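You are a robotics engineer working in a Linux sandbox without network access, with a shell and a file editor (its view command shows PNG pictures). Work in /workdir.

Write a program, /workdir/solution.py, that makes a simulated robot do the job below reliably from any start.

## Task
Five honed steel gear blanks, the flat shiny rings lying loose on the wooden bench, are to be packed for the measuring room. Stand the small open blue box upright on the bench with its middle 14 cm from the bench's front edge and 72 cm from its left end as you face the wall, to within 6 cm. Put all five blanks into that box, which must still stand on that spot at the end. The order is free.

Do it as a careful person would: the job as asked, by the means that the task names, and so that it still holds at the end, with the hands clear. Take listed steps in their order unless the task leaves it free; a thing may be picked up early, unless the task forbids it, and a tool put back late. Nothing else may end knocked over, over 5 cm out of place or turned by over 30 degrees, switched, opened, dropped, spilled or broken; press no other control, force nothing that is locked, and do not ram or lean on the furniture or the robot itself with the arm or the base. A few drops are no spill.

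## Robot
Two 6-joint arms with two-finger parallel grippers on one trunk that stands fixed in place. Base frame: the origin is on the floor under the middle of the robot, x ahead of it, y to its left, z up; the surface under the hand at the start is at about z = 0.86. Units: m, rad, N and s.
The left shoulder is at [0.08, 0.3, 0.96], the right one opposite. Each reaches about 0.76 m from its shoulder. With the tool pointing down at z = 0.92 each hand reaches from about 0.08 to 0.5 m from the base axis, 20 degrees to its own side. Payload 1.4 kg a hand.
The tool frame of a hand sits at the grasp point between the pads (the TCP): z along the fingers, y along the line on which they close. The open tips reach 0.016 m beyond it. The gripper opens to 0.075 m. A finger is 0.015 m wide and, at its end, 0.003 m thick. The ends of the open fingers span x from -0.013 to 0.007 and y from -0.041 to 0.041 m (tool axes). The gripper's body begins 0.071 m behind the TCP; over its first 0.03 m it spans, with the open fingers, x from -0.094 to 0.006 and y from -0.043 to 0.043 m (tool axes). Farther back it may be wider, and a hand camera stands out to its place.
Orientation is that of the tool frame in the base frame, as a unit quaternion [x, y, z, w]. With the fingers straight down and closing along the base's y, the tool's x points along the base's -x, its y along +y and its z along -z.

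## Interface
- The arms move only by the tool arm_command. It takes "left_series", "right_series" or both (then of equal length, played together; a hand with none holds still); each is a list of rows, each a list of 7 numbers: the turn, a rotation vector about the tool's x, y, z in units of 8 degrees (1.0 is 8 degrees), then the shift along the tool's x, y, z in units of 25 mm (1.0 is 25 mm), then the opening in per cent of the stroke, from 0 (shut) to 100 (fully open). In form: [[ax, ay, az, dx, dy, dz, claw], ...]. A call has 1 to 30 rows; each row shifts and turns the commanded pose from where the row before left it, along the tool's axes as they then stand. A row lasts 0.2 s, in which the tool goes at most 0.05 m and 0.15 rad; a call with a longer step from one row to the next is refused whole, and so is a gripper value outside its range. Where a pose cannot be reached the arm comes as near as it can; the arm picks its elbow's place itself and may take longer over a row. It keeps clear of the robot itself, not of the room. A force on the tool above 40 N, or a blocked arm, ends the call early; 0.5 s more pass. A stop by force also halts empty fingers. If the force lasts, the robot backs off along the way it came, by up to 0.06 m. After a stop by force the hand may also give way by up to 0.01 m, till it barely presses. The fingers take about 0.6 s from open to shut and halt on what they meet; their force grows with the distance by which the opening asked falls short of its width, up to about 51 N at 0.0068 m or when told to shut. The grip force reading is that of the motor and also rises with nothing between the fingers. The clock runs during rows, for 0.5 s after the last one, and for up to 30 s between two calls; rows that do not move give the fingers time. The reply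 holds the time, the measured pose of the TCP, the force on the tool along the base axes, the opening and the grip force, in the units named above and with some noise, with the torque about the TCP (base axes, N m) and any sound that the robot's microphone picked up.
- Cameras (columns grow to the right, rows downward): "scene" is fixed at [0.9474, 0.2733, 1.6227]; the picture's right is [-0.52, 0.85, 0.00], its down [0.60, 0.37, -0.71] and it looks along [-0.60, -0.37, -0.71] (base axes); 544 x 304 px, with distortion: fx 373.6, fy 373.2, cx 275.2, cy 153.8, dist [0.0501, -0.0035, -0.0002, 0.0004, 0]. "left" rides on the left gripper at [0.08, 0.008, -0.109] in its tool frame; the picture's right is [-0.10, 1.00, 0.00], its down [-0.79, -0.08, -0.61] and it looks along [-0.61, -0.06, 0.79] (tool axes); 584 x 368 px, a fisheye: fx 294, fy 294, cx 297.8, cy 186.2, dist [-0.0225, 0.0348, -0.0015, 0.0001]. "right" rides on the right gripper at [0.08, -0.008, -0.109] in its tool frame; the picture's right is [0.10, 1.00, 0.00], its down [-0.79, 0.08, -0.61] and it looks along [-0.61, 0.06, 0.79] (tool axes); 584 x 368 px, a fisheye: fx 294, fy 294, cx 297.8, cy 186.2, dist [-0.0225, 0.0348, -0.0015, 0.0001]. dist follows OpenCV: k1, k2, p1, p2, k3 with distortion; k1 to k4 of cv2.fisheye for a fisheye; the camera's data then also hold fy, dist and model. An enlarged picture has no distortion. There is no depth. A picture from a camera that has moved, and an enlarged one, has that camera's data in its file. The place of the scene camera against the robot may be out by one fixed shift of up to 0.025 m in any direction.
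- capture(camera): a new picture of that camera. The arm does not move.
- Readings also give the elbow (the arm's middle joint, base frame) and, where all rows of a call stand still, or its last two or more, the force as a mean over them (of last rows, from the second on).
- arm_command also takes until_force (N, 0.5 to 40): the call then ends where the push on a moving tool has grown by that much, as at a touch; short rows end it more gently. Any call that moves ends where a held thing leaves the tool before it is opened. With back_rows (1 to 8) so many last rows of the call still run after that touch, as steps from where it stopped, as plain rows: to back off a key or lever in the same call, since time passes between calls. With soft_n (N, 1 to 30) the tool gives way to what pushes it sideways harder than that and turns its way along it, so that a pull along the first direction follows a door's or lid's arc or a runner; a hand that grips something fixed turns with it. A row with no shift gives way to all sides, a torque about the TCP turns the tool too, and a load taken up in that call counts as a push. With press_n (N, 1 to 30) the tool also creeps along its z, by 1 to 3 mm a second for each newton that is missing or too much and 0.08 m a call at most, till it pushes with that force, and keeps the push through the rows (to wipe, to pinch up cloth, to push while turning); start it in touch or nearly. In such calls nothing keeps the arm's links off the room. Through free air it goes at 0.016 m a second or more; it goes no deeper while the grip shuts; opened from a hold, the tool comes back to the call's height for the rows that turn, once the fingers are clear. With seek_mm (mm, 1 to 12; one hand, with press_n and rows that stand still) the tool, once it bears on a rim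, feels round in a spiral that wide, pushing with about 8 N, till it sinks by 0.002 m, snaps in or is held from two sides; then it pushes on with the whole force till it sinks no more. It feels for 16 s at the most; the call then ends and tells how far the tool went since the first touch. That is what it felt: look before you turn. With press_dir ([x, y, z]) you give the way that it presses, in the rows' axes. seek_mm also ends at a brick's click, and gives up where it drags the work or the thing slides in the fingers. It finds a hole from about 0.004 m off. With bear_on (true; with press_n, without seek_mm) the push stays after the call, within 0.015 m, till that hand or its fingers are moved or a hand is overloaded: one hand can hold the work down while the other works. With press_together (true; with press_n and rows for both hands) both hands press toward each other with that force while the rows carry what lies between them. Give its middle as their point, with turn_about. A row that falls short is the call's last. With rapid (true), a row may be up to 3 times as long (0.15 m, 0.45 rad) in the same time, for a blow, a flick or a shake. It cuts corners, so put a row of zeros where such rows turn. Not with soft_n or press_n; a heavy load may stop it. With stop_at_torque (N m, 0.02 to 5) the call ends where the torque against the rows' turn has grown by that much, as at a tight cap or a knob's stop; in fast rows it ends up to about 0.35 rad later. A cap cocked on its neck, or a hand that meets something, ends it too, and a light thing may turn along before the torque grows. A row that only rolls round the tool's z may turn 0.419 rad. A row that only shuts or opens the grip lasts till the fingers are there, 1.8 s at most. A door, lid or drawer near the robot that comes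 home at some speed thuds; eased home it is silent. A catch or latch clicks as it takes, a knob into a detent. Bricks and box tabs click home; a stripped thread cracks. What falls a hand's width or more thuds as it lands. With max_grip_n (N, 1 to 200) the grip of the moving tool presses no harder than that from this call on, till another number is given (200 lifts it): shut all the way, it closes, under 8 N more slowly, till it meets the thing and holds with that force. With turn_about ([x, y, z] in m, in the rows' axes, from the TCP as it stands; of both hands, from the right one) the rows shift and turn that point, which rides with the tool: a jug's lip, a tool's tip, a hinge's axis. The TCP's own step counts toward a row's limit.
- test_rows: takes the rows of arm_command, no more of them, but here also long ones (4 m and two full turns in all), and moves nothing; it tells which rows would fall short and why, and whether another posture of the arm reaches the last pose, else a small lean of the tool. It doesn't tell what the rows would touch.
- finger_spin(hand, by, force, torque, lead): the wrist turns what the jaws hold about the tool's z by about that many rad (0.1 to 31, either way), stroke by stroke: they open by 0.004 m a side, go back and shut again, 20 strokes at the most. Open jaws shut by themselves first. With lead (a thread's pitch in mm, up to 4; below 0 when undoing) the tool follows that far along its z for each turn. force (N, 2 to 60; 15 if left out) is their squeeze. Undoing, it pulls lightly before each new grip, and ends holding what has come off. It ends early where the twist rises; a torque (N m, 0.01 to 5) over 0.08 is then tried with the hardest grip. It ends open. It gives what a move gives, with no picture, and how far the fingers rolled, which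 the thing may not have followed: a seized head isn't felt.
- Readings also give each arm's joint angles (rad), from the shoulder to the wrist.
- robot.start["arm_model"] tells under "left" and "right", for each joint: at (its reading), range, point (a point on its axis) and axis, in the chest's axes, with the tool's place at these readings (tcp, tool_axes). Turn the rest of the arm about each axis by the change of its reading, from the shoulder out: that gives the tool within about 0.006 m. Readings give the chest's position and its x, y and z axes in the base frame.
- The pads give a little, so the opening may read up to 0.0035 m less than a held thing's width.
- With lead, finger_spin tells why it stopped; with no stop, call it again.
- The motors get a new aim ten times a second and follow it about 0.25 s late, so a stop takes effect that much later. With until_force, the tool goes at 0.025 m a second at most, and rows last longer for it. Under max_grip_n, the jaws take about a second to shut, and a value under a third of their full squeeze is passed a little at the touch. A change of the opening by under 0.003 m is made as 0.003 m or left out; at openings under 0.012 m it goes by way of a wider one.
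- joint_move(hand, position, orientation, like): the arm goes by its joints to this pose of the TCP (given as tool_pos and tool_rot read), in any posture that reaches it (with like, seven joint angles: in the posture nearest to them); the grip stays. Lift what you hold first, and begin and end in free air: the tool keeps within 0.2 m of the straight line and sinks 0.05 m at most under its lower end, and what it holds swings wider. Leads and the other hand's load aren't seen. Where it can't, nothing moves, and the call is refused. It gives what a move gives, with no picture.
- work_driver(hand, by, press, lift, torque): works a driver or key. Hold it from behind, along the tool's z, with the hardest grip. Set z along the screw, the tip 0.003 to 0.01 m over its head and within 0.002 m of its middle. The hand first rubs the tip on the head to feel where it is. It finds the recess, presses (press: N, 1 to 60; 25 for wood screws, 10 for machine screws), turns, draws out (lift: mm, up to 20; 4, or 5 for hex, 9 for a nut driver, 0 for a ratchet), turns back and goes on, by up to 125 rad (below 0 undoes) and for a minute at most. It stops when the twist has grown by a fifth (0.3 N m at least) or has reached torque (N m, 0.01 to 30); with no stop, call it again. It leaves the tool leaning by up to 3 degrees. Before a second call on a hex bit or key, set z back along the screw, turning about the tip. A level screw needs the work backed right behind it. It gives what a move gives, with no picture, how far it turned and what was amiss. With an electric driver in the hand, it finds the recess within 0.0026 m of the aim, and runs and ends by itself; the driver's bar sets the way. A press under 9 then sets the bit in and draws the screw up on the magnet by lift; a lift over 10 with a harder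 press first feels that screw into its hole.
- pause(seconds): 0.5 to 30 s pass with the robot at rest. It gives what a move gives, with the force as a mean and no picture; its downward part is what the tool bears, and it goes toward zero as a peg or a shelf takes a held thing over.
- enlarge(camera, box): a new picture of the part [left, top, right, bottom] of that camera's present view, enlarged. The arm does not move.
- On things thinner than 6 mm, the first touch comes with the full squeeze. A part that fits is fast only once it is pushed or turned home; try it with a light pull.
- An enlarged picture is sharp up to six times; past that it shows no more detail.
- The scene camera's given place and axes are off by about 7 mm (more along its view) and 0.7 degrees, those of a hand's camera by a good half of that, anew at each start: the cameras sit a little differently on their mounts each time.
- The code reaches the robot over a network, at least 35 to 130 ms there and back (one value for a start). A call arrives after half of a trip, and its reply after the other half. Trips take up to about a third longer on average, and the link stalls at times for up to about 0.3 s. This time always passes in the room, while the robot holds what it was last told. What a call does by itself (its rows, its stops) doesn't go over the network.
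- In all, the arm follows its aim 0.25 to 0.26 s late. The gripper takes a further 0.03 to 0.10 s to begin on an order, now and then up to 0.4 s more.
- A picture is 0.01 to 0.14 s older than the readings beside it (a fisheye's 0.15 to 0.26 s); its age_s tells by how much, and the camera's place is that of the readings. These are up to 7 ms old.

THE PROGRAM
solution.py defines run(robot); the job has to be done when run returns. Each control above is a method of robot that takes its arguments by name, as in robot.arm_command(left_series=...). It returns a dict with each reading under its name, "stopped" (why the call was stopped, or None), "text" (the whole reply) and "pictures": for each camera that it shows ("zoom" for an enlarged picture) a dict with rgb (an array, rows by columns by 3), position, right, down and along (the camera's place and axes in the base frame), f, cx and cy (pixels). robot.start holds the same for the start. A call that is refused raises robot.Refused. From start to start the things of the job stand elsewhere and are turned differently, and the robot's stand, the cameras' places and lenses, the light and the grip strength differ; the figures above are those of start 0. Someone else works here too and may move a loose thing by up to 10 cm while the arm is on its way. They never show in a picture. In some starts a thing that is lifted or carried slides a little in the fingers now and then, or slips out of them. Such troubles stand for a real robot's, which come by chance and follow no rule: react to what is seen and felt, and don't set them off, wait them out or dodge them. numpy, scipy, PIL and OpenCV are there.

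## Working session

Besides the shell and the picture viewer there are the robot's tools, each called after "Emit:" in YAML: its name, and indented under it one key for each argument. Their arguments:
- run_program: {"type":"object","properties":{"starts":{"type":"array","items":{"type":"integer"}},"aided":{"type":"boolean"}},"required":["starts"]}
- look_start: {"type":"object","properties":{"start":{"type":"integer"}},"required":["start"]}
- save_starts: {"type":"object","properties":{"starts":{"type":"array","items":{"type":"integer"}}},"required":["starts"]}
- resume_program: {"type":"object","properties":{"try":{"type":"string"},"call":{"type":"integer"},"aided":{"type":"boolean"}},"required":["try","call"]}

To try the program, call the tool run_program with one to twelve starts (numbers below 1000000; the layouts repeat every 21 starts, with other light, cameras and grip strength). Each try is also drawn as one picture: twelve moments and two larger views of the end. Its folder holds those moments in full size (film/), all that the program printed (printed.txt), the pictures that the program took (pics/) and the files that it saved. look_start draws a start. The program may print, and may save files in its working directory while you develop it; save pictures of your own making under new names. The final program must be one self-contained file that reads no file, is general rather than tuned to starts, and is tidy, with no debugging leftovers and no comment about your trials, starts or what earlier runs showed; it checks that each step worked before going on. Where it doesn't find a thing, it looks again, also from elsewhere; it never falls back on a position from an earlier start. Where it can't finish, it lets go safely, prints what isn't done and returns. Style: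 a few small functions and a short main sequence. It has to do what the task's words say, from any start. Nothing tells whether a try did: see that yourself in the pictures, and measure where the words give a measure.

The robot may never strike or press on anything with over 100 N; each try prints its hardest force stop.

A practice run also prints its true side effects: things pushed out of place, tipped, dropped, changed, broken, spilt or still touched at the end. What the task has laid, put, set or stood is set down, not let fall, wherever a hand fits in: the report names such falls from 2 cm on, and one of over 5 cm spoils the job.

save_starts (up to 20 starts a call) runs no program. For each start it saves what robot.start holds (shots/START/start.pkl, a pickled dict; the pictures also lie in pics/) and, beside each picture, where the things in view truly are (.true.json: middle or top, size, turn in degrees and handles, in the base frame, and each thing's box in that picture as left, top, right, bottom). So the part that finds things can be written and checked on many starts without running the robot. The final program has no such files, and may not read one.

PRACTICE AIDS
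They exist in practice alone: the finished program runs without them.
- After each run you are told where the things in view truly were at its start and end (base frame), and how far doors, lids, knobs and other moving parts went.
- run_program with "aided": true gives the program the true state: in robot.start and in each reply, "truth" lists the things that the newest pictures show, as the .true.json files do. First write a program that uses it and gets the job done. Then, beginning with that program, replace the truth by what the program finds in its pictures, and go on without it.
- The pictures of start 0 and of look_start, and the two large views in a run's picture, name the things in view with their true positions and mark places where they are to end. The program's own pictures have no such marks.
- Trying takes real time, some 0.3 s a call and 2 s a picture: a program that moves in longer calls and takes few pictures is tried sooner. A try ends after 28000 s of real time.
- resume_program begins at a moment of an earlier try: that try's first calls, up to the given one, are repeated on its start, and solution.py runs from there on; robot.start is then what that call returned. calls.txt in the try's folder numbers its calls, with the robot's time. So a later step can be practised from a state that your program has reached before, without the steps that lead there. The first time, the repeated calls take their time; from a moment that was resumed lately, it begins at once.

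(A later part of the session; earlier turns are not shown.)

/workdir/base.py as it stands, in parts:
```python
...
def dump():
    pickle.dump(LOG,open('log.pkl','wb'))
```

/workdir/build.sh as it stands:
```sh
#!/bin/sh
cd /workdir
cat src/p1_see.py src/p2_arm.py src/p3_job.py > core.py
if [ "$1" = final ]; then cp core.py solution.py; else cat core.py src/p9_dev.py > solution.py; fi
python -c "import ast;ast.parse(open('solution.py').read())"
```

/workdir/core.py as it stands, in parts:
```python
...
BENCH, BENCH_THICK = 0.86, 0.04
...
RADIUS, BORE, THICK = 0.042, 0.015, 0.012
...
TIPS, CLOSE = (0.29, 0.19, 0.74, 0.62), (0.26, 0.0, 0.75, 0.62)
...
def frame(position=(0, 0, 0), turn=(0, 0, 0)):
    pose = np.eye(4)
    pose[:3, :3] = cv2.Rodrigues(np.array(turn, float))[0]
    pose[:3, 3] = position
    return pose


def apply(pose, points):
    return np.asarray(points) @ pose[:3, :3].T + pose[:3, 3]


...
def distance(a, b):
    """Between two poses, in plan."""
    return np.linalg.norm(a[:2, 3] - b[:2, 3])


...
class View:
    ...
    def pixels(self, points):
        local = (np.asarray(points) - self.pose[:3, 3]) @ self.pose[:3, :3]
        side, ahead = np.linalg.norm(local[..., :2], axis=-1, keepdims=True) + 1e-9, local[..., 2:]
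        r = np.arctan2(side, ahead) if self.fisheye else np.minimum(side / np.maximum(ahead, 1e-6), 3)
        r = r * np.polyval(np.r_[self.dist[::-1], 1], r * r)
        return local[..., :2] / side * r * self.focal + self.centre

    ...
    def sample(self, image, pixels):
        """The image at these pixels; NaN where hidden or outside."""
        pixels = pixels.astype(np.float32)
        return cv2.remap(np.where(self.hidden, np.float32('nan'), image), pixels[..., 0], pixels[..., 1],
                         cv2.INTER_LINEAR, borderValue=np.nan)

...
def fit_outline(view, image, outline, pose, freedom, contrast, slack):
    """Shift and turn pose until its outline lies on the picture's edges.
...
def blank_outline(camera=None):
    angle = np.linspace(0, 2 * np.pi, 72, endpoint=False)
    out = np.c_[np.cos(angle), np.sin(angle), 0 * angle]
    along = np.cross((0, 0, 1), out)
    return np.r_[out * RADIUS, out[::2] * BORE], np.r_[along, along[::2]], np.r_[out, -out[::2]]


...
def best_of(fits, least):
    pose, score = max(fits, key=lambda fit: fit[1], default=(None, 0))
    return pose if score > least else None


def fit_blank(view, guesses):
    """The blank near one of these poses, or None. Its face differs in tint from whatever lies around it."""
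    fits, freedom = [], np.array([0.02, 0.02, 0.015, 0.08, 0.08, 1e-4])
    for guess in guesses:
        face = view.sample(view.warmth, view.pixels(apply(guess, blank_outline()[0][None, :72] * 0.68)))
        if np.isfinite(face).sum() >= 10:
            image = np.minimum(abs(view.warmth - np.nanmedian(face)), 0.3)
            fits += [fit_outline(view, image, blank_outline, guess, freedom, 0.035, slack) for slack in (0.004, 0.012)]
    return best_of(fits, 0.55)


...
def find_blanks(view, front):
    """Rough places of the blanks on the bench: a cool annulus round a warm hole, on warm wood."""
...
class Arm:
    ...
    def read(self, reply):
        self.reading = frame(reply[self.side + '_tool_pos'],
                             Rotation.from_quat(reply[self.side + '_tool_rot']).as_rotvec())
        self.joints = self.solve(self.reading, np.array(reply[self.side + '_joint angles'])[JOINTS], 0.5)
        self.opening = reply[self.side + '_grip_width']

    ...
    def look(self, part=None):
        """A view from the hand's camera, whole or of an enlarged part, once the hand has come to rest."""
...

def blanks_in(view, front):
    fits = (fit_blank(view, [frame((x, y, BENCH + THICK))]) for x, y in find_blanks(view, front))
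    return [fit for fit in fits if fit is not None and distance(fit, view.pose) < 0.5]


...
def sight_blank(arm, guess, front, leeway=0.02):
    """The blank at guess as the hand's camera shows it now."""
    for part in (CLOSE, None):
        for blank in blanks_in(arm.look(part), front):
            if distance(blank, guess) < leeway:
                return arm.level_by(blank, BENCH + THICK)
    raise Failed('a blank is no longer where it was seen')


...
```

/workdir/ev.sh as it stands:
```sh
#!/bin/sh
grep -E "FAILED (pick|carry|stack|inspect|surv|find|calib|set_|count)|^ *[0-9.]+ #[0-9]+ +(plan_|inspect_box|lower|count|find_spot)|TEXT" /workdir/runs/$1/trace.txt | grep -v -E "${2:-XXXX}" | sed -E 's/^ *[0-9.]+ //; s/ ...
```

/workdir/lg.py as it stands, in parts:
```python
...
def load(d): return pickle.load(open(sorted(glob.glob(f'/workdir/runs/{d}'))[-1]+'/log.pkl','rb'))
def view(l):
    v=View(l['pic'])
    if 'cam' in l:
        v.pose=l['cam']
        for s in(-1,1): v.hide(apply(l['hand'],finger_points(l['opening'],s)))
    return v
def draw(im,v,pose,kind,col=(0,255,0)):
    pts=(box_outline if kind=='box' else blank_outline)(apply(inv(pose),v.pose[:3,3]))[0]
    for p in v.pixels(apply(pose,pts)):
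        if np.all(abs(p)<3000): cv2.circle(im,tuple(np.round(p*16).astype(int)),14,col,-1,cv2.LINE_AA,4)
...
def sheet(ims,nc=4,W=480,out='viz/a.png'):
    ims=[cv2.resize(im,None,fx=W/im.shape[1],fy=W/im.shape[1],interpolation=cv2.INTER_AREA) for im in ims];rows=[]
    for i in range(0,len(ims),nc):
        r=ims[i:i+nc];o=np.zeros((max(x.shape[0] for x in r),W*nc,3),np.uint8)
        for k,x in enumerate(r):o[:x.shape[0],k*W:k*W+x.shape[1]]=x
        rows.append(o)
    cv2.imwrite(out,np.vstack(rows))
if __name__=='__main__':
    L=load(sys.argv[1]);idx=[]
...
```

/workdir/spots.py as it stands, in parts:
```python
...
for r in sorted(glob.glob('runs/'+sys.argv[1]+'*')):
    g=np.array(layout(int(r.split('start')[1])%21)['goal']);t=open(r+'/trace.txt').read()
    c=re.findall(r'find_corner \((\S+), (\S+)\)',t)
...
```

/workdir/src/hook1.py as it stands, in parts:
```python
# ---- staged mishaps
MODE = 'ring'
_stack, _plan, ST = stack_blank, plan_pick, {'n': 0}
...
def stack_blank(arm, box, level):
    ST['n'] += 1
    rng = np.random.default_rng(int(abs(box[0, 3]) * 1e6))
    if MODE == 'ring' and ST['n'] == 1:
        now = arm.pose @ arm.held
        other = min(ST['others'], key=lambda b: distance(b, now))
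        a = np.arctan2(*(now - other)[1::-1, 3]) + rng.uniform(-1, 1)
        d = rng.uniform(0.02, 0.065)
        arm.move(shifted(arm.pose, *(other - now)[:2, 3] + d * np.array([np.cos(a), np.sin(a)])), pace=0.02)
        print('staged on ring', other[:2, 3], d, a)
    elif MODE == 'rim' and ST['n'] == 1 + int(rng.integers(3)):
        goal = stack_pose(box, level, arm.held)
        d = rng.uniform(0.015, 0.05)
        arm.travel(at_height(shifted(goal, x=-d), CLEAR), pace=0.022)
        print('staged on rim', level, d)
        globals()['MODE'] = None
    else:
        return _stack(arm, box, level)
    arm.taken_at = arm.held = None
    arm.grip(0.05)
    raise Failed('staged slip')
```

View /workdir/viz/a.png

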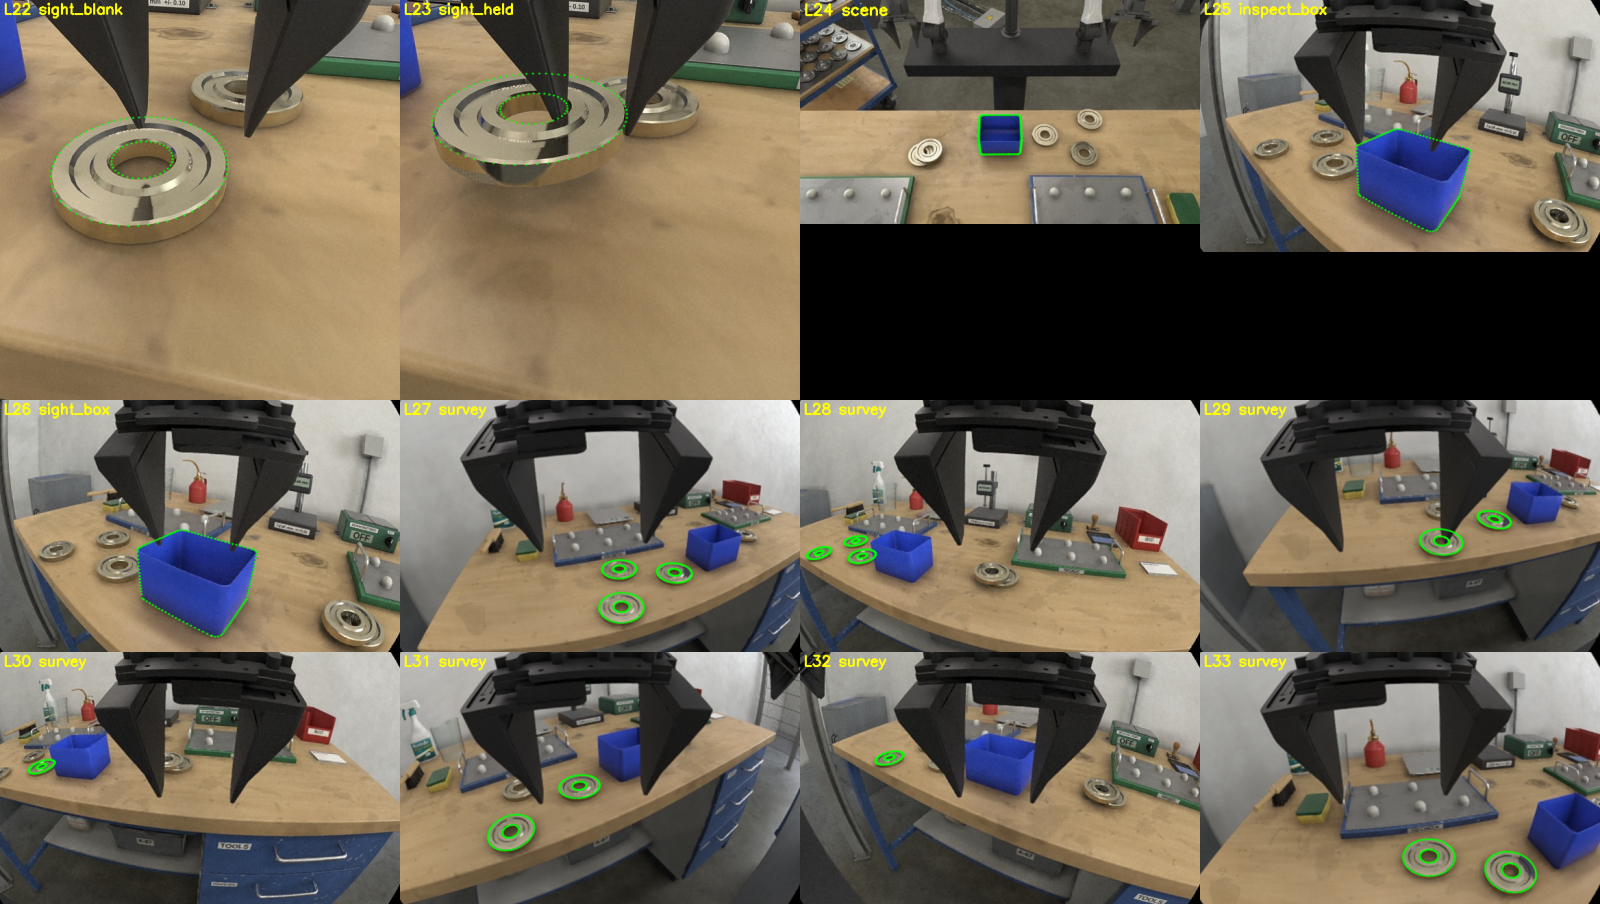

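```bash
cd /workdir; cat > t_on.py <<'E'
from lg import *
import core
L=load('019_start1');ims=[]
def scores(view,guess):
    face = view.sample(view.warmth, view.pixels(apply(guess, blank_outline()[0][None, :72] * 0.68)))
    image = np.minimum(abs(view.warmth - np.nanmedian(face)), 0.3)
    return [fit_outline(view, image, blank_outline, guess, np.array([0.02, 0.02, 0.015, 0.08, 0.08, 1e-4]), 0.035, s) for s in (0.004,0.012)]
for i,l in enumerate(L[:90]):
    if l['tag']=='sight_blank' and l['side']=='right' and i>25 and len(ims)<8:
        v=view(l);pk=find_blanks(v,0.39)
        g=frame((0.568,-0.268,0.884));f=scores(v,g)
        print(i,[p.round(3) for p in pk][:3],[(p[:3,3].round(3),round(s,2)) for p,s in f])
        ims.append(image(l,[('blank',max(f,key=lambda x:x[1])[0])],str(i)))
sheet(ims,4,400)
E
python t_on.py
```

```text
35 [array([ 0.576, -0.282])] [(array([ 0.57 , -0.267,  0.881]), np.float64(0.5)), (array([ 0.57 , -0.267,  0.881]), np.float64(0.5))]
36 [] [(array([ 0.567, -0.269,  0.885]), np.float64(0.51)), (array([ 0.567, -0.269,  0.885]), np.float64(0.51))]
48 [array([ 0.576, -0.285]), array([ 0.678, -0.33 ])] [(array([ 0.569, -0.269,  0.882]), np.float64(0.47)), (array([ 0.569, -0.269,  0.882]), np.float64(0.47))]
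49 [array([ 0.579, -0.276]), array([ 0.678, -0.33 ])] [(array([ 0.57 , -0.268,  0.882]), np.float64(0.49)), (array([ 0.57 , -0.268,  0.882]), np.float64(0.49))]
61 [array([ 0.576, -0.279])] [(array([ 0.57 , -0.267,  0.881]), np.float64(0.51)), (array([ 0.57 , -0.267,  0.881]), np.float64(0.5))]
62 [] [(array([ 0.567, -0.269,  0.885]), np.float64(0.48)), (array([ 0.567, -0.269,  0.885]), np.float64(0.48))]
74 [array([ 0.576, -0.282])] [(array([ 0.57 , -0.269,  0.881]), np.float64(0.46)), (array([ 0.57 , -0.269,  0.881]), np.float64(0.47))]
75 [array([ 0.579, -0.276])] [(array([ 0.57 , -0.268,  0.881]), np.float64(0.49)), (array([ 0.57 , -0.268,  0.881]), np.float64(0.49))]
```

View /workdir/viz/a.png

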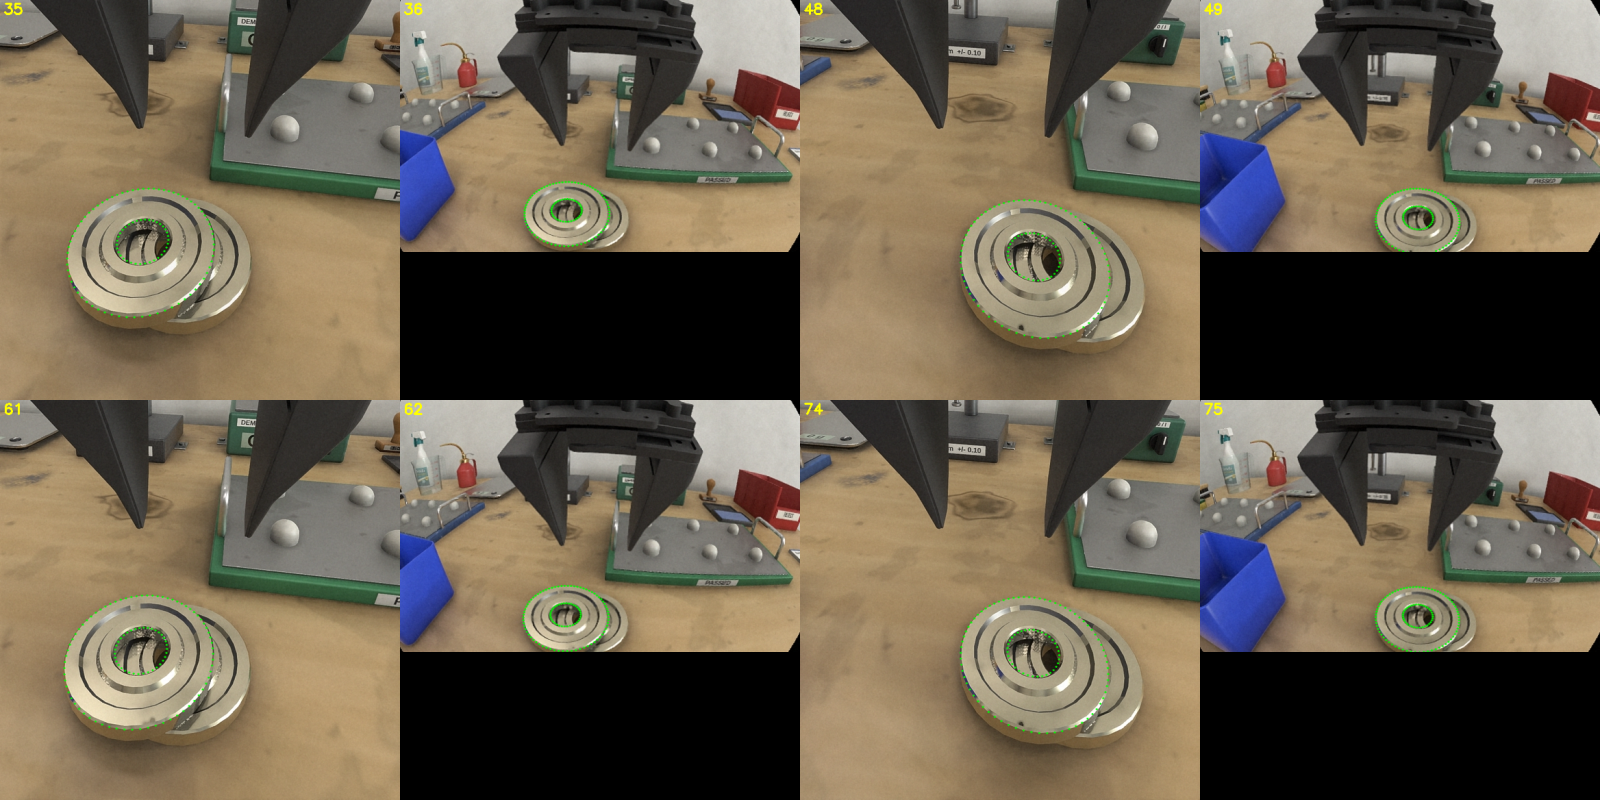

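```bash
cd /workdir; cat > t_sc.py <<'E'
from lg import *
from multiprocessing import Pool
def scores(view,guess):
    face = view.sample(view.warmth, view.pixels(apply(guess, blank_outline()[0][None, :72] * 0.68)))
    if np.isfinite(face).sum()<10: return None,0
    image = np.minimum(abs(view.warmth - np.nanmedian(face)), 0.3)
    return max([fit_outline(view, image, blank_outline, guess, np.array([0.02, 0.02, 0.015, 0.08, 0.08, 1e-4]), 0.035, s) for s in (0.004,0.012)],key=lambda f:f[1])
def one(d):
    L=load(d[5:]);out=[]
    import re
    front=float(re.search(r'find_spot \[ *(\S+)',open(d+'/trace.txt').read()).group(1))-0.14
    for i,l in enumerate(L):
        if l['tag'] in('sight_blank','survey'):
            v=view(l)
            for x,y in find_blanks(v,front):
                p,s=scores(v,frame((x,y,BENCH+THICK)))
                if p is not None and distance(p,v.pose)<0.5: out.append((d[5:],i,l['tag'],p,s))
    return out
if __name__=='__main__':
    R=sum(Pool(6).map(one,sorted(glob.glob('runs/01[458]_*'))),[])
    pickle.dump(R,open('viz/sc.pkl','wb'))
    for tag in('sight_blank','survey'):
        print(tag,np.histogram([r[4] for r in R if r[2]==tag],np.arange(0,1.01,0.05))[0])
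    M=[r for r in R if 0.38<r[4]<0.55]
    print(len(M));ims=[]
    for d,i,tag,p,s in sorted(M,key=lambda r:-r[4])[::max(1,len(M)//30)][:36]:
        l=load(d)[i];im=l['pic']['rgb'][:,:,::-1].copy();v=view(l);draw(im,v,p,'blank')
        c=v.pixels(p[:3,3]).astype(int);r=int(1.7*np.linalg.norm(v.pixels(p[:3,3]+(0,0.042,0))-c))
        im=cv2.copyMakeBorder(im,400,400,400,400,0)[c[1]+400-r:c[1]+400+r,c[0]+400-r:c[0]+400+r][::-1,::-1]
        im=cv2.resize(im,(200,200));cv2.putText(im,'%s %.2f'%(tag[:3],s),(2,14),0,0.5,(0,255,255),1);ims.append(im)
    sheet(ims,8,160)
E
OMP_NUM_THREADS=1 timeout 560 python t_sc.py
```

```text
sight_blank [  0   5   7   5   6   2   0   3   1   3   0   2  13  12  41 108 109  45  15  58]
survey [  0   0   0  45  43  31  13  11   0   1   1   0   0   0   0   0   6  13  71 701]
13
```

View /workdir/viz/a.png

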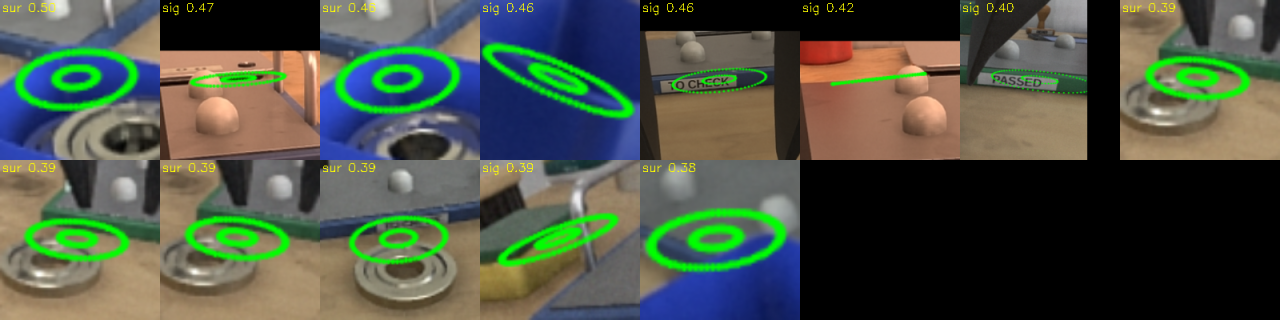

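```bash
cd /workdir; python - <<'E'
p='src/p1_see.py'; s=open(p).read()
s=s.replace("def fit_blank(view, guesses):","def fit_blank(view, guesses, least=0.55):").replace("return best_of(fits, 0.55)","return best_of(fits, least)")
open(p,'w').write(s)
p='src/p3_job.py'; s=open(p).read()
s=s.replace('''def blanks_in(view, front):
    fits = (fit_blank(view, [frame((x, y, BENCH + THICK))]) for x, y in find_blanks(view, front))''','''def blanks_in(view, front, least=0.55):
    fits = (fit_blank(view, [frame((x, y, BENCH + THICK))], least) for x, y in find_blanks(view, front))''')
s=s.replace('''    """The blank at guess as the hand's camera shows it now."""
    for part in (CLOSE, None):
        for blank in blanks_in(arm.look(part), front):''','''    """The blank at guess as the hand's camera shows it now. Less of its outline shows if it lies on another."""
    for part, least in ((CLOSE, 0.55), (None, 0.55), (CLOSE, 0.4)):
        for blank in blanks_in(arm.look(part), front, least):''')
open(p,'w').write(s)
E
./build.sh; sed -i "s/^MODE = 'ring'/MODE = 'rim'/; s/ST\['n'\] == 1 + int(rng.integers(3))/ST['n'] == ST.setdefault('when', 1 + int(rng.integers(4)))/" src/hook1.py; cat core.py src/p9_dev.py src/hook1.py > solution.py
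```

```text
(no output)
```

Emit:
run_program:
  starts: [4,5,6,7,10]
  aided: true

```text
start 4: the program ran to its end; ended at 527 s after 366 calls; force stops 0; side effects: none; picture: runs/020_start4/film.png
truly, at the start (base frame, m): sample box middle [0.68, -0.083, 0.9], turned 90.0 degrees; checking bench top top [0.74, -0.08, 0.86], turned 90.0 degrees; honed gear blank middle [0.383, 0.189, 0.866], turned 99.0 degrees; honed gear blank middle [0.53, 0.298, 0.866], turned 117.0 degrees; honed gear blank middle [0.381, -0.226, 0.866], turned -107.0 degrees; honed gear blank middle [0.528, -0.163, 0.866], turned 52.0 degrees; honed gear blank middle [0.49, 0.117, 0.866], turned 90.0 degrees; blue peg tray middle [0.74, 0.222, 0.893], turned -90.0 degrees; sponge middle [0.74, 0.467, 0.876]; top bench drawer middle [0.546, -0.57, 0.71], slid to 0.0 (shut 0.0, open 0.42)
truly, at the end (base frame, m): sample box middle [0.48, -0.014, 0.9], turned -180.0 degrees; checking bench top top [0.74, -0.08, 0.86], turned 90.0 degrees; honed gear blank middle [0.48, -0.023, 0.905], turned 107.0 degrees; honed gear blank middle [0.478, -0.031, 0.893], turned 109.0 degrees; honed gear blank middle [0.483, -0.001, 0.882], turned -119.0 degrees; honed gear blank middle [0.481, -0.021, 0.917], turned 102.0 degrees
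truly, parts that move: top bench drawer slides from 0 (shut) to 420 (open) mm: 0 at the start, 0 to 0 on the way, 0 at the end; gauge plunger slides from 0 (shut) to 28 (open) mm: -0 at the start, -0 to -0 on the way, -0 at the end; parts scale tare button slides from 0 (shut) to 2 (open) mm: -0 at the start, -0 to -0 on the way, -0 at the end; demagnetiser switch turns from 0 (shut) to 90 (open) degrees: 0 at the start, 0 to 0 on the way, 0 at the end
staged on rim 2 0.0366510911598469
staged slip
Done: the box stands on its spot with all five blanks in it.
time 526.5 calls 366 pictures 87

start 5: the program ran to its end; ended at 3831 s after 2918 calls; force stops 0; side effects: none; picture: runs/020_start5/film.png
truly, at the start (base frame, m): sample box middle [0.646, -0.053, 0.9], turned 11.0 degrees; checking bench top top [0.74, -0.08, 0.86], turned 90.0 degrees; honed gear blank middle [0.407, 0.359, 0.866], turned -14.0 degrees; honed gear blank middle [0.563, 0.338, 0.866], turned -126.0 degrees; honed gear blank middle [0.403, -0.226, 0.866], turned -64.0 degrees; honed gear blank middle [0.553, -0.225, 0.866], turned -62.0 degrees; honed gear blank middle [0.484, 0.144, 0.866], turned -38.0 degrees; top bench drawer middle [0.546, -0.57, 0.71], slid to 0.0 (shut 0.0, open 0.42); blue peg tray middle [0.74, 0.295, 0.893], turned -90.0 degrees; green peg tray middle [0.74, -0.375, 0.893], turned -90.0 degrees
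truly, at the end (base frame, m): sample box middle [0.458, 0.008, 0.9], turned 13.0 degrees; checking bench top top [0.74, -0.08, 0.86], turned 90.0 degrees; honed gear blank middle [0.45, -0.004, 0.917], turned 0.0 degrees; honed gear blank middle [0.465, -0.001, 0.882], turned -118.0 degrees; honed gear blank middle [0.477, -0.222, 0.866], turned -94.0 degrees; honed gear blank middle [0.47, 0.001, 0.917], turned -61.0 degrees; honed gear blank middle [0.462, -0.005, 0.87], turned -20.0 degrees
truly, parts that move: top bench drawer slides from 0 (shut) to 420 (open) mm: 0 at the start, 0 to 0 on the way, 0 at the end; gauge plunger slides from 0 (shut) to 28 (open) mm: -0 at the start, -0 to -0 on the way, -0 at the end; parts scale tare button slides from 0 (shut) to 2 (open) mm: -0 at the start, -0 to -0 on the way, -0 at the end; demagnetiser switch turns from 0 (shut) to 90 (open) degrees: 0 at the start, 0 to 0 on the way, 0 at the end
staged on rim 2 0.026102008988472057
staged slip
something holds the right hand back
something holds the right hand back
a blank does not go into the box
a blank does not go into the box
a blank does not go into the box
a blank does not go into the box
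a blank does not go into the box
a blank does not go into the box
a blank does not go into the box
a blank does not go into the box
a blank does not go into the box
a blank does not go into the box
a blank does not go into the box
a blank does not go into the box
a blank does not go into the box
a blank does not go into the box
a blank does not go into the box
a blank does not go into the box
a blank does not go into the box
a blank does not go into the box
Not done: 3 of 5 blanks are known to be in the box, which is on its spot.
time 3831.0 calls 2918 pictures 585

start 6: the program ran to its end; ended at 692 s after 473 calls; force stops 0; side effects: none; picture: runs/020_start6/film.png
truly, at the start (base frame, m): sample box middle [0.628, -0.061, 0.9], turned 37.0 degrees; checking bench top top [0.69, -0.13, 0.86], turned 90.0 degrees; honed gear blank middle [0.359, 0.278, 0.866], turned -98.0 degrees; honed gear blank middle [0.468, 0.22, 0.866], turned 85.0 degrees; honed gear blank middle [0.334, -0.23, 0.866], turned -94.0 degrees; honed gear blank middle [0.523, -0.225, 0.866], turned -142.0 degrees; honed gear blank middle [0.409, 0.097, 0.866], turned 105.0 degrees; green peg tray middle [0.635, -0.465, 0.893], turned -90.0 degrees; blue peg tray middle [0.635, 0.205, 0.893], turned -90.0 degrees; sponge middle [0.635, 0.45, 0.876]; top bench drawer middle [0.496, -0.62, 0.71], slid to 0.0 (shut 0.0, open 0.42)
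truly, at the end (base frame, m): sample box middle [0.435, -0.052, 0.9], turned 2.0 degrees; checking bench top top [0.69, -0.13, 0.86], turned 90.0 degrees; honed gear blank middle [0.435, -0.06, 0.917], turned -92.0 degrees; honed gear blank middle [0.434, -0.063, 0.905], turned 93.0 degrees; honed gear blank middle [0.435, -0.039, 0.882], turned -102.0 degrees; honed gear blank middle [0.431, -0.054, 0.87], turned -28.0 degrees; honed gear blank middle [0.435, -0.066, 0.893], turned 81.0 degrees; sponge middle [0.635, 0.45, 0.876]; blue peg tray middle [0.635, 0.205, 0.893], turned -90.0 degrees; green peg tray middle [0.635, -0.465, 0.893], turned -90.0 degrees
truly, parts that move: top bench drawer slides from 0 (shut) to 420 (open) mm: 0 at the start, 0 to 0 on the way, 0 at the end; gauge plunger slides from 0 (shut) to 28 (open) mm: -0 at the start, -0 to -0 on the way, -0 at the end; parts scale tare button slides from 0 (shut) to 2 (open) mm: -0 at the start, -0 to -0 on the way, -0 at the end; demagnetiser switch turns from 0 (shut) to 90 (open) degrees: 0 at the start, 0 to 0 on the way, 0 at the end
staged on rim 0 0.03634256712100945
staged slip
Done: the box stands on its spot with all five blanks in it.
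time 691.6 calls 473 pictures 112

start 7: the program ran to its end; ended at 731 s after 504 calls; force stops 0; side effects: none; picture: runs/020_start7/film.png
truly, at the start (base frame, m): sample box middle [0.728, -0.061, 0.9], turned 88.0 degrees; checking bench top top [0.79, -0.08, 0.86], turned 90.0 degrees; honed gear blank middle [0.434, 0.166, 0.866], turned 176.0 degrees; honed gear blank middle [0.602, 0.24, 0.866], turned 116.0 degrees; honed gear blank middle [0.42, -0.159, 0.866], turned 0.0 degrees; honed gear blank middle [0.592, -0.226, 0.866], turned -161.0 degrees; honed gear blank middle [0.54, 0.121, 0.866], turned 90.0 degrees; top bench drawer middle [0.596, -0.57, 0.71], slid to 0.0 (shut 0.0, open 0.42); blue peg tray middle [0.79, 0.226, 0.893], turned -90.0 degrees; green peg tray middle [0.79, -0.444, 0.893], turned -90.0 degrees; sponge middle [0.79, 0.471, 0.876]
truly, at the end (base frame, m): sample box middle [0.528, 0.004, 0.9], turned -176.0 degrees; checking bench top top [0.79, -0.08, 0.86], turned 90.0 degrees; honed gear blank middle [0.528, -0.009, 0.893], turned -176.0 degrees; honed gear blank middle [0.53, -0.006, 0.917], turned 126.0 degrees; honed gear blank middle [0.523, 0.021, 0.87], turned -8.0 degrees; honed gear blank middle [0.53, 0.012, 0.881], turned -9.0 degrees; honed gear blank middle [0.527, -0.004, 0.905], turned 101.0 degrees
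truly, parts that move: top bench drawer slides from 0 (shut) to 420 (open) mm: 0 at the start, 0 to 0 on the way, 0 at the end; gauge plunger slides from 0 (shut) to 28 (open) mm: -0 at the start, -0 to -0 on the way, -0 at the end; demagnetiser switch turns from 0 (shut) to 90 (open) degrees: 0 at the start, 0 to 0 on the way, 0 at the end; parts scale tare button slides from 0 (shut) to 2 (open) mm: -0 at the start, -0 to -0 on the way, -0 at the end
staged on rim 1 0.03674395789945559
staged slip
something holds the left hand back
Done: the box stands on its spot with all five blanks in it.
time 730.9 calls 504 pictures 116

start 10: the program ran to its end; ended at 592 s after 412 calls; force stops 0; side effects: none; picture: runs/020_start10/film.png
truly, at the start (base frame, m): sample box middle [0.627, -0.032, 0.9], turned 104.0 degrees; checking bench top top [0.74, -0.13, 0.86], turned 90.0 degrees; honed gear blank middle [0.424, 0.306, 0.866], turned 73.0 degrees; honed gear blank middle [0.545, 0.231, 0.866], turned -171.0 degrees; honed gear blank middle [0.449, -0.232, 0.866], turned 130.0 degrees; honed gear blank middle [0.596, -0.2, 0.866], turned -171.0 degrees; honed gear blank middle [0.476, 0.086, 0.866], turned -91.0 degrees; green peg tray middle [0.74, -0.445, 0.893], turned -90.0 degrees; top bench drawer middle [0.546, -0.62, 0.71], slid to 0.0 (shut 0.0, open 0.42); blue peg tray middle [0.74, 0.225, 0.893], turned -90.0 degrees
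truly, at the end (base frame, m): sample box middle [0.48, -0.06, 0.9], turned 179.0 degrees; checking bench top top [0.74, -0.13, 0.86], turned 90.0 degrees; honed gear blank middle [0.483, -0.069, 0.917], turned 70.0 degrees; honed gear blank middle [0.477, -0.071, 0.905], turned -169.0 degrees; honed gear blank middle [0.485, -0.043, 0.87], turned 121.0 degrees; honed gear blank middle [0.476, -0.078, 0.881], turned -180.0 degrees; honed gear blank middle [0.485, -0.073, 0.893], turned -114.0 degrees
truly, parts that move: top bench drawer slides from 0 (shut) to 420 (open) mm: 0 at the start, 0 to 0 on the way, 0 at the end; parts scale tare button slides from 0 (shut) to 2 (open) mm: -0 at the start, -0 to -0 on the way, -0 at the end; gauge plunger slides from 0 (shut) to 28 (open) mm: -0 at the start, -0 to -0 on the way, -0 at the end; demagnetiser switch turns from 0 (shut) to 90 (open) degrees: 0 at the start, 0 to 0 on the way, 0 at the end
staged on rim 1 0.019913931340997885
staged slip
Done: the box stands on its spot with all five blanks in it.
time 591.6 calls 412 pictures 94
```

```bash
cd /workdir; ./ev.sh 020_start5 "inspect" | sed -n '7,40p'; python - <<'E'
from lg import *
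L=load('020_start5')
idx=[i for i,l in enumerate(L) if l['tag']=='sight_box' and l['held'] is not None]
print(idx[:24])
sheet([image(L[i],label=f"L{i} c{L[i]['call']}") for i in idx[4:16]],4,400)
E
```

```text
#159 lower -.000
#167 plan_pick (left, [.395 .365 .872], (.096, .384, 1))
#223 plan_pick (right, [.555 -.231 .872], (.069, .471, -1))
#255 lower .036
#257 FAILED stack_blank something holds the right hand back
#266 lower -.003
#307 plan_pick (right, [.558 -.225 .872], (.074, .384, -1))
#338 lower .036
#350 lower .037
#364 lower .039
#377 lower .035
#390 lower .039
#403 lower .036
#405 FAILED stack_blank something holds the right hand back
#413 lower -.005
#453 plan_pick (right, [.565 -.224 .872], (.073, .384, 1))
#488 lower .011
#520 plan_pick (right, [.398 -.225 .872], (.107, .384, 1))
#548 lower .033
#560 lower .033
#570 lower .033
#582 lower .034
#593 lower .033
#606 lower .030
#608 FAILED stack_blank a blank does not go into the box
#617 lower -.006
#657 plan_pick (right, [.408 -.233 .872], (.095, .384, -1))
#686 lower .033
#696 lower .033
#707 lower .033
#719 lower .034
#732 lower .033
#742 lower .033
#744 FAILED stack_blank a blank does not go into the box
[25, 27, 33, 35, 55, 57, 72, 74, 76, 78, 80, 82, 84, 99, 101, 113, 115, 117, 119, 121, 123, 125, 140, 142]
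```

View /workdir/viz/a.png

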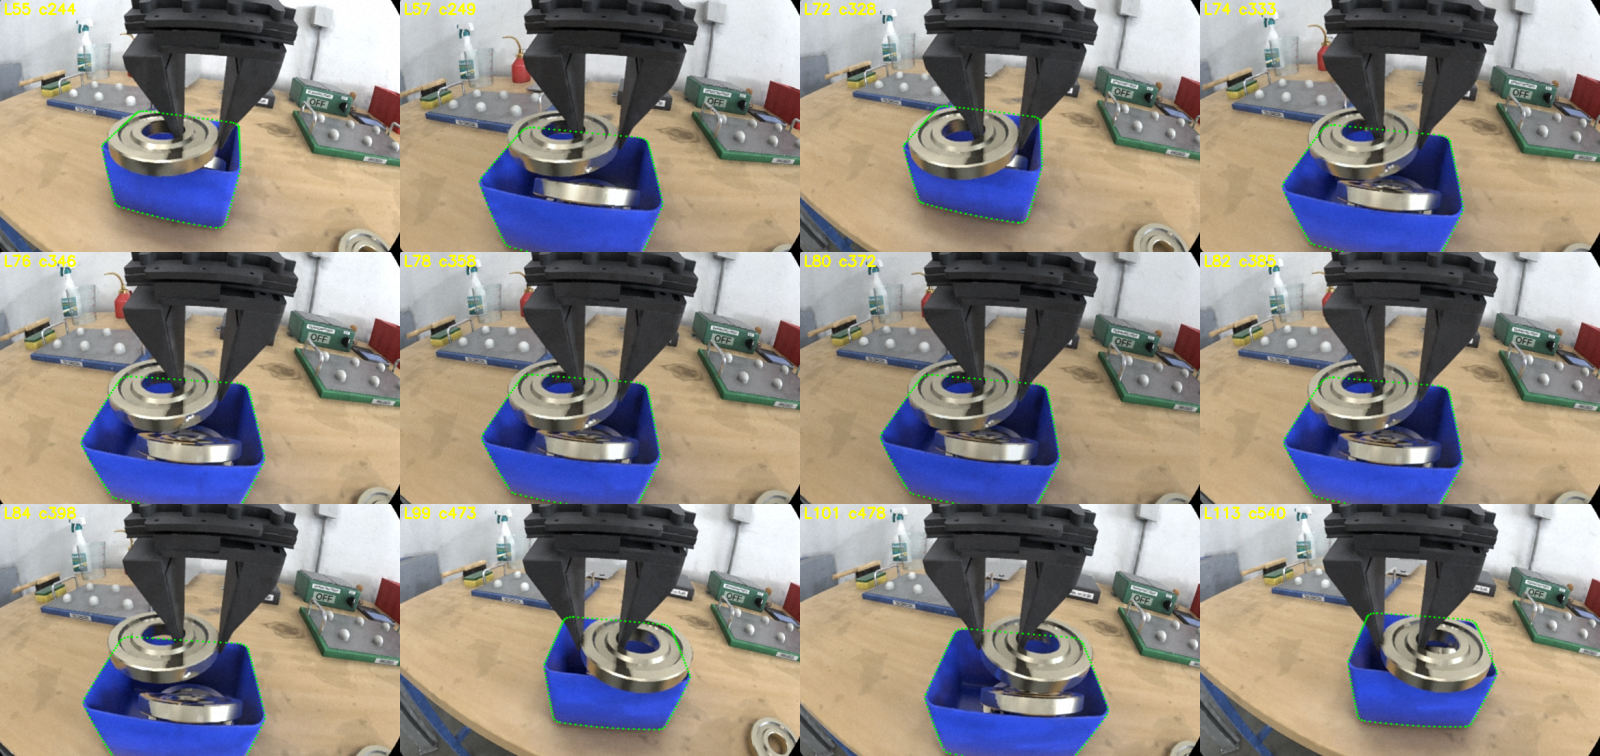

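```bash
cd /workdir; python - <<'E'
import pickle,glob,collections,re
C=collections.Counter()
for f in glob.glob('runs/0[12]*/joints.pkl'):
    for j in pickle.load(open(f,'rb')):
        for l in j['text'].split('\n'):
            if not l.startswith(('left_','right_','chest','time','left j','right j')): C[re.sub(r'[-\d.]+','N',l)[:150]]+=1
for k,v in C.most_common(14): print(v,k)
E
```

```text
48 stops so far: N
12 stopped in row N (left hand): the held thing left the tool; the commanded pose is now the measured one
11 stopped in row N (right hand): the held thing left the tool; the commanded pose is now the measured one
6 left hand out of reach, approached as far as the arm can: row N (row N: joint N, N at its end (N is at the shoulder); short by N m and N rad)
1 right hand out of reach, approached as far as the arm can: row N (row N: the arm is stretched; short by N m and N rad)
1 stopped in row N (left hand): the arm was blocked; the commanded pose is now the measured one
1 left hand out of reach, approached as far as the arm can: row N (row N: the arm can't take that pose from this posture; short by N m and N rad)
```

```bash
cd /workdir; ./build.sh final; awk 'length>120' solution.py; wc -l solution.py; grep -n -i -E "open\(|pickle|truth|debug|trial|TODO|start [0-9]" solution.py; grep -n "print(" solution.py; cp solution.py final_v1.py
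```

```text
965 solution.py
949:            print(trouble)
951:        print(f'Not done: {self.packed} of {BLANKS} blanks are known to be in the box, '
960:                print('Done: the box stands on its spot with all five blanks in it.')
963:            print(trouble)
```

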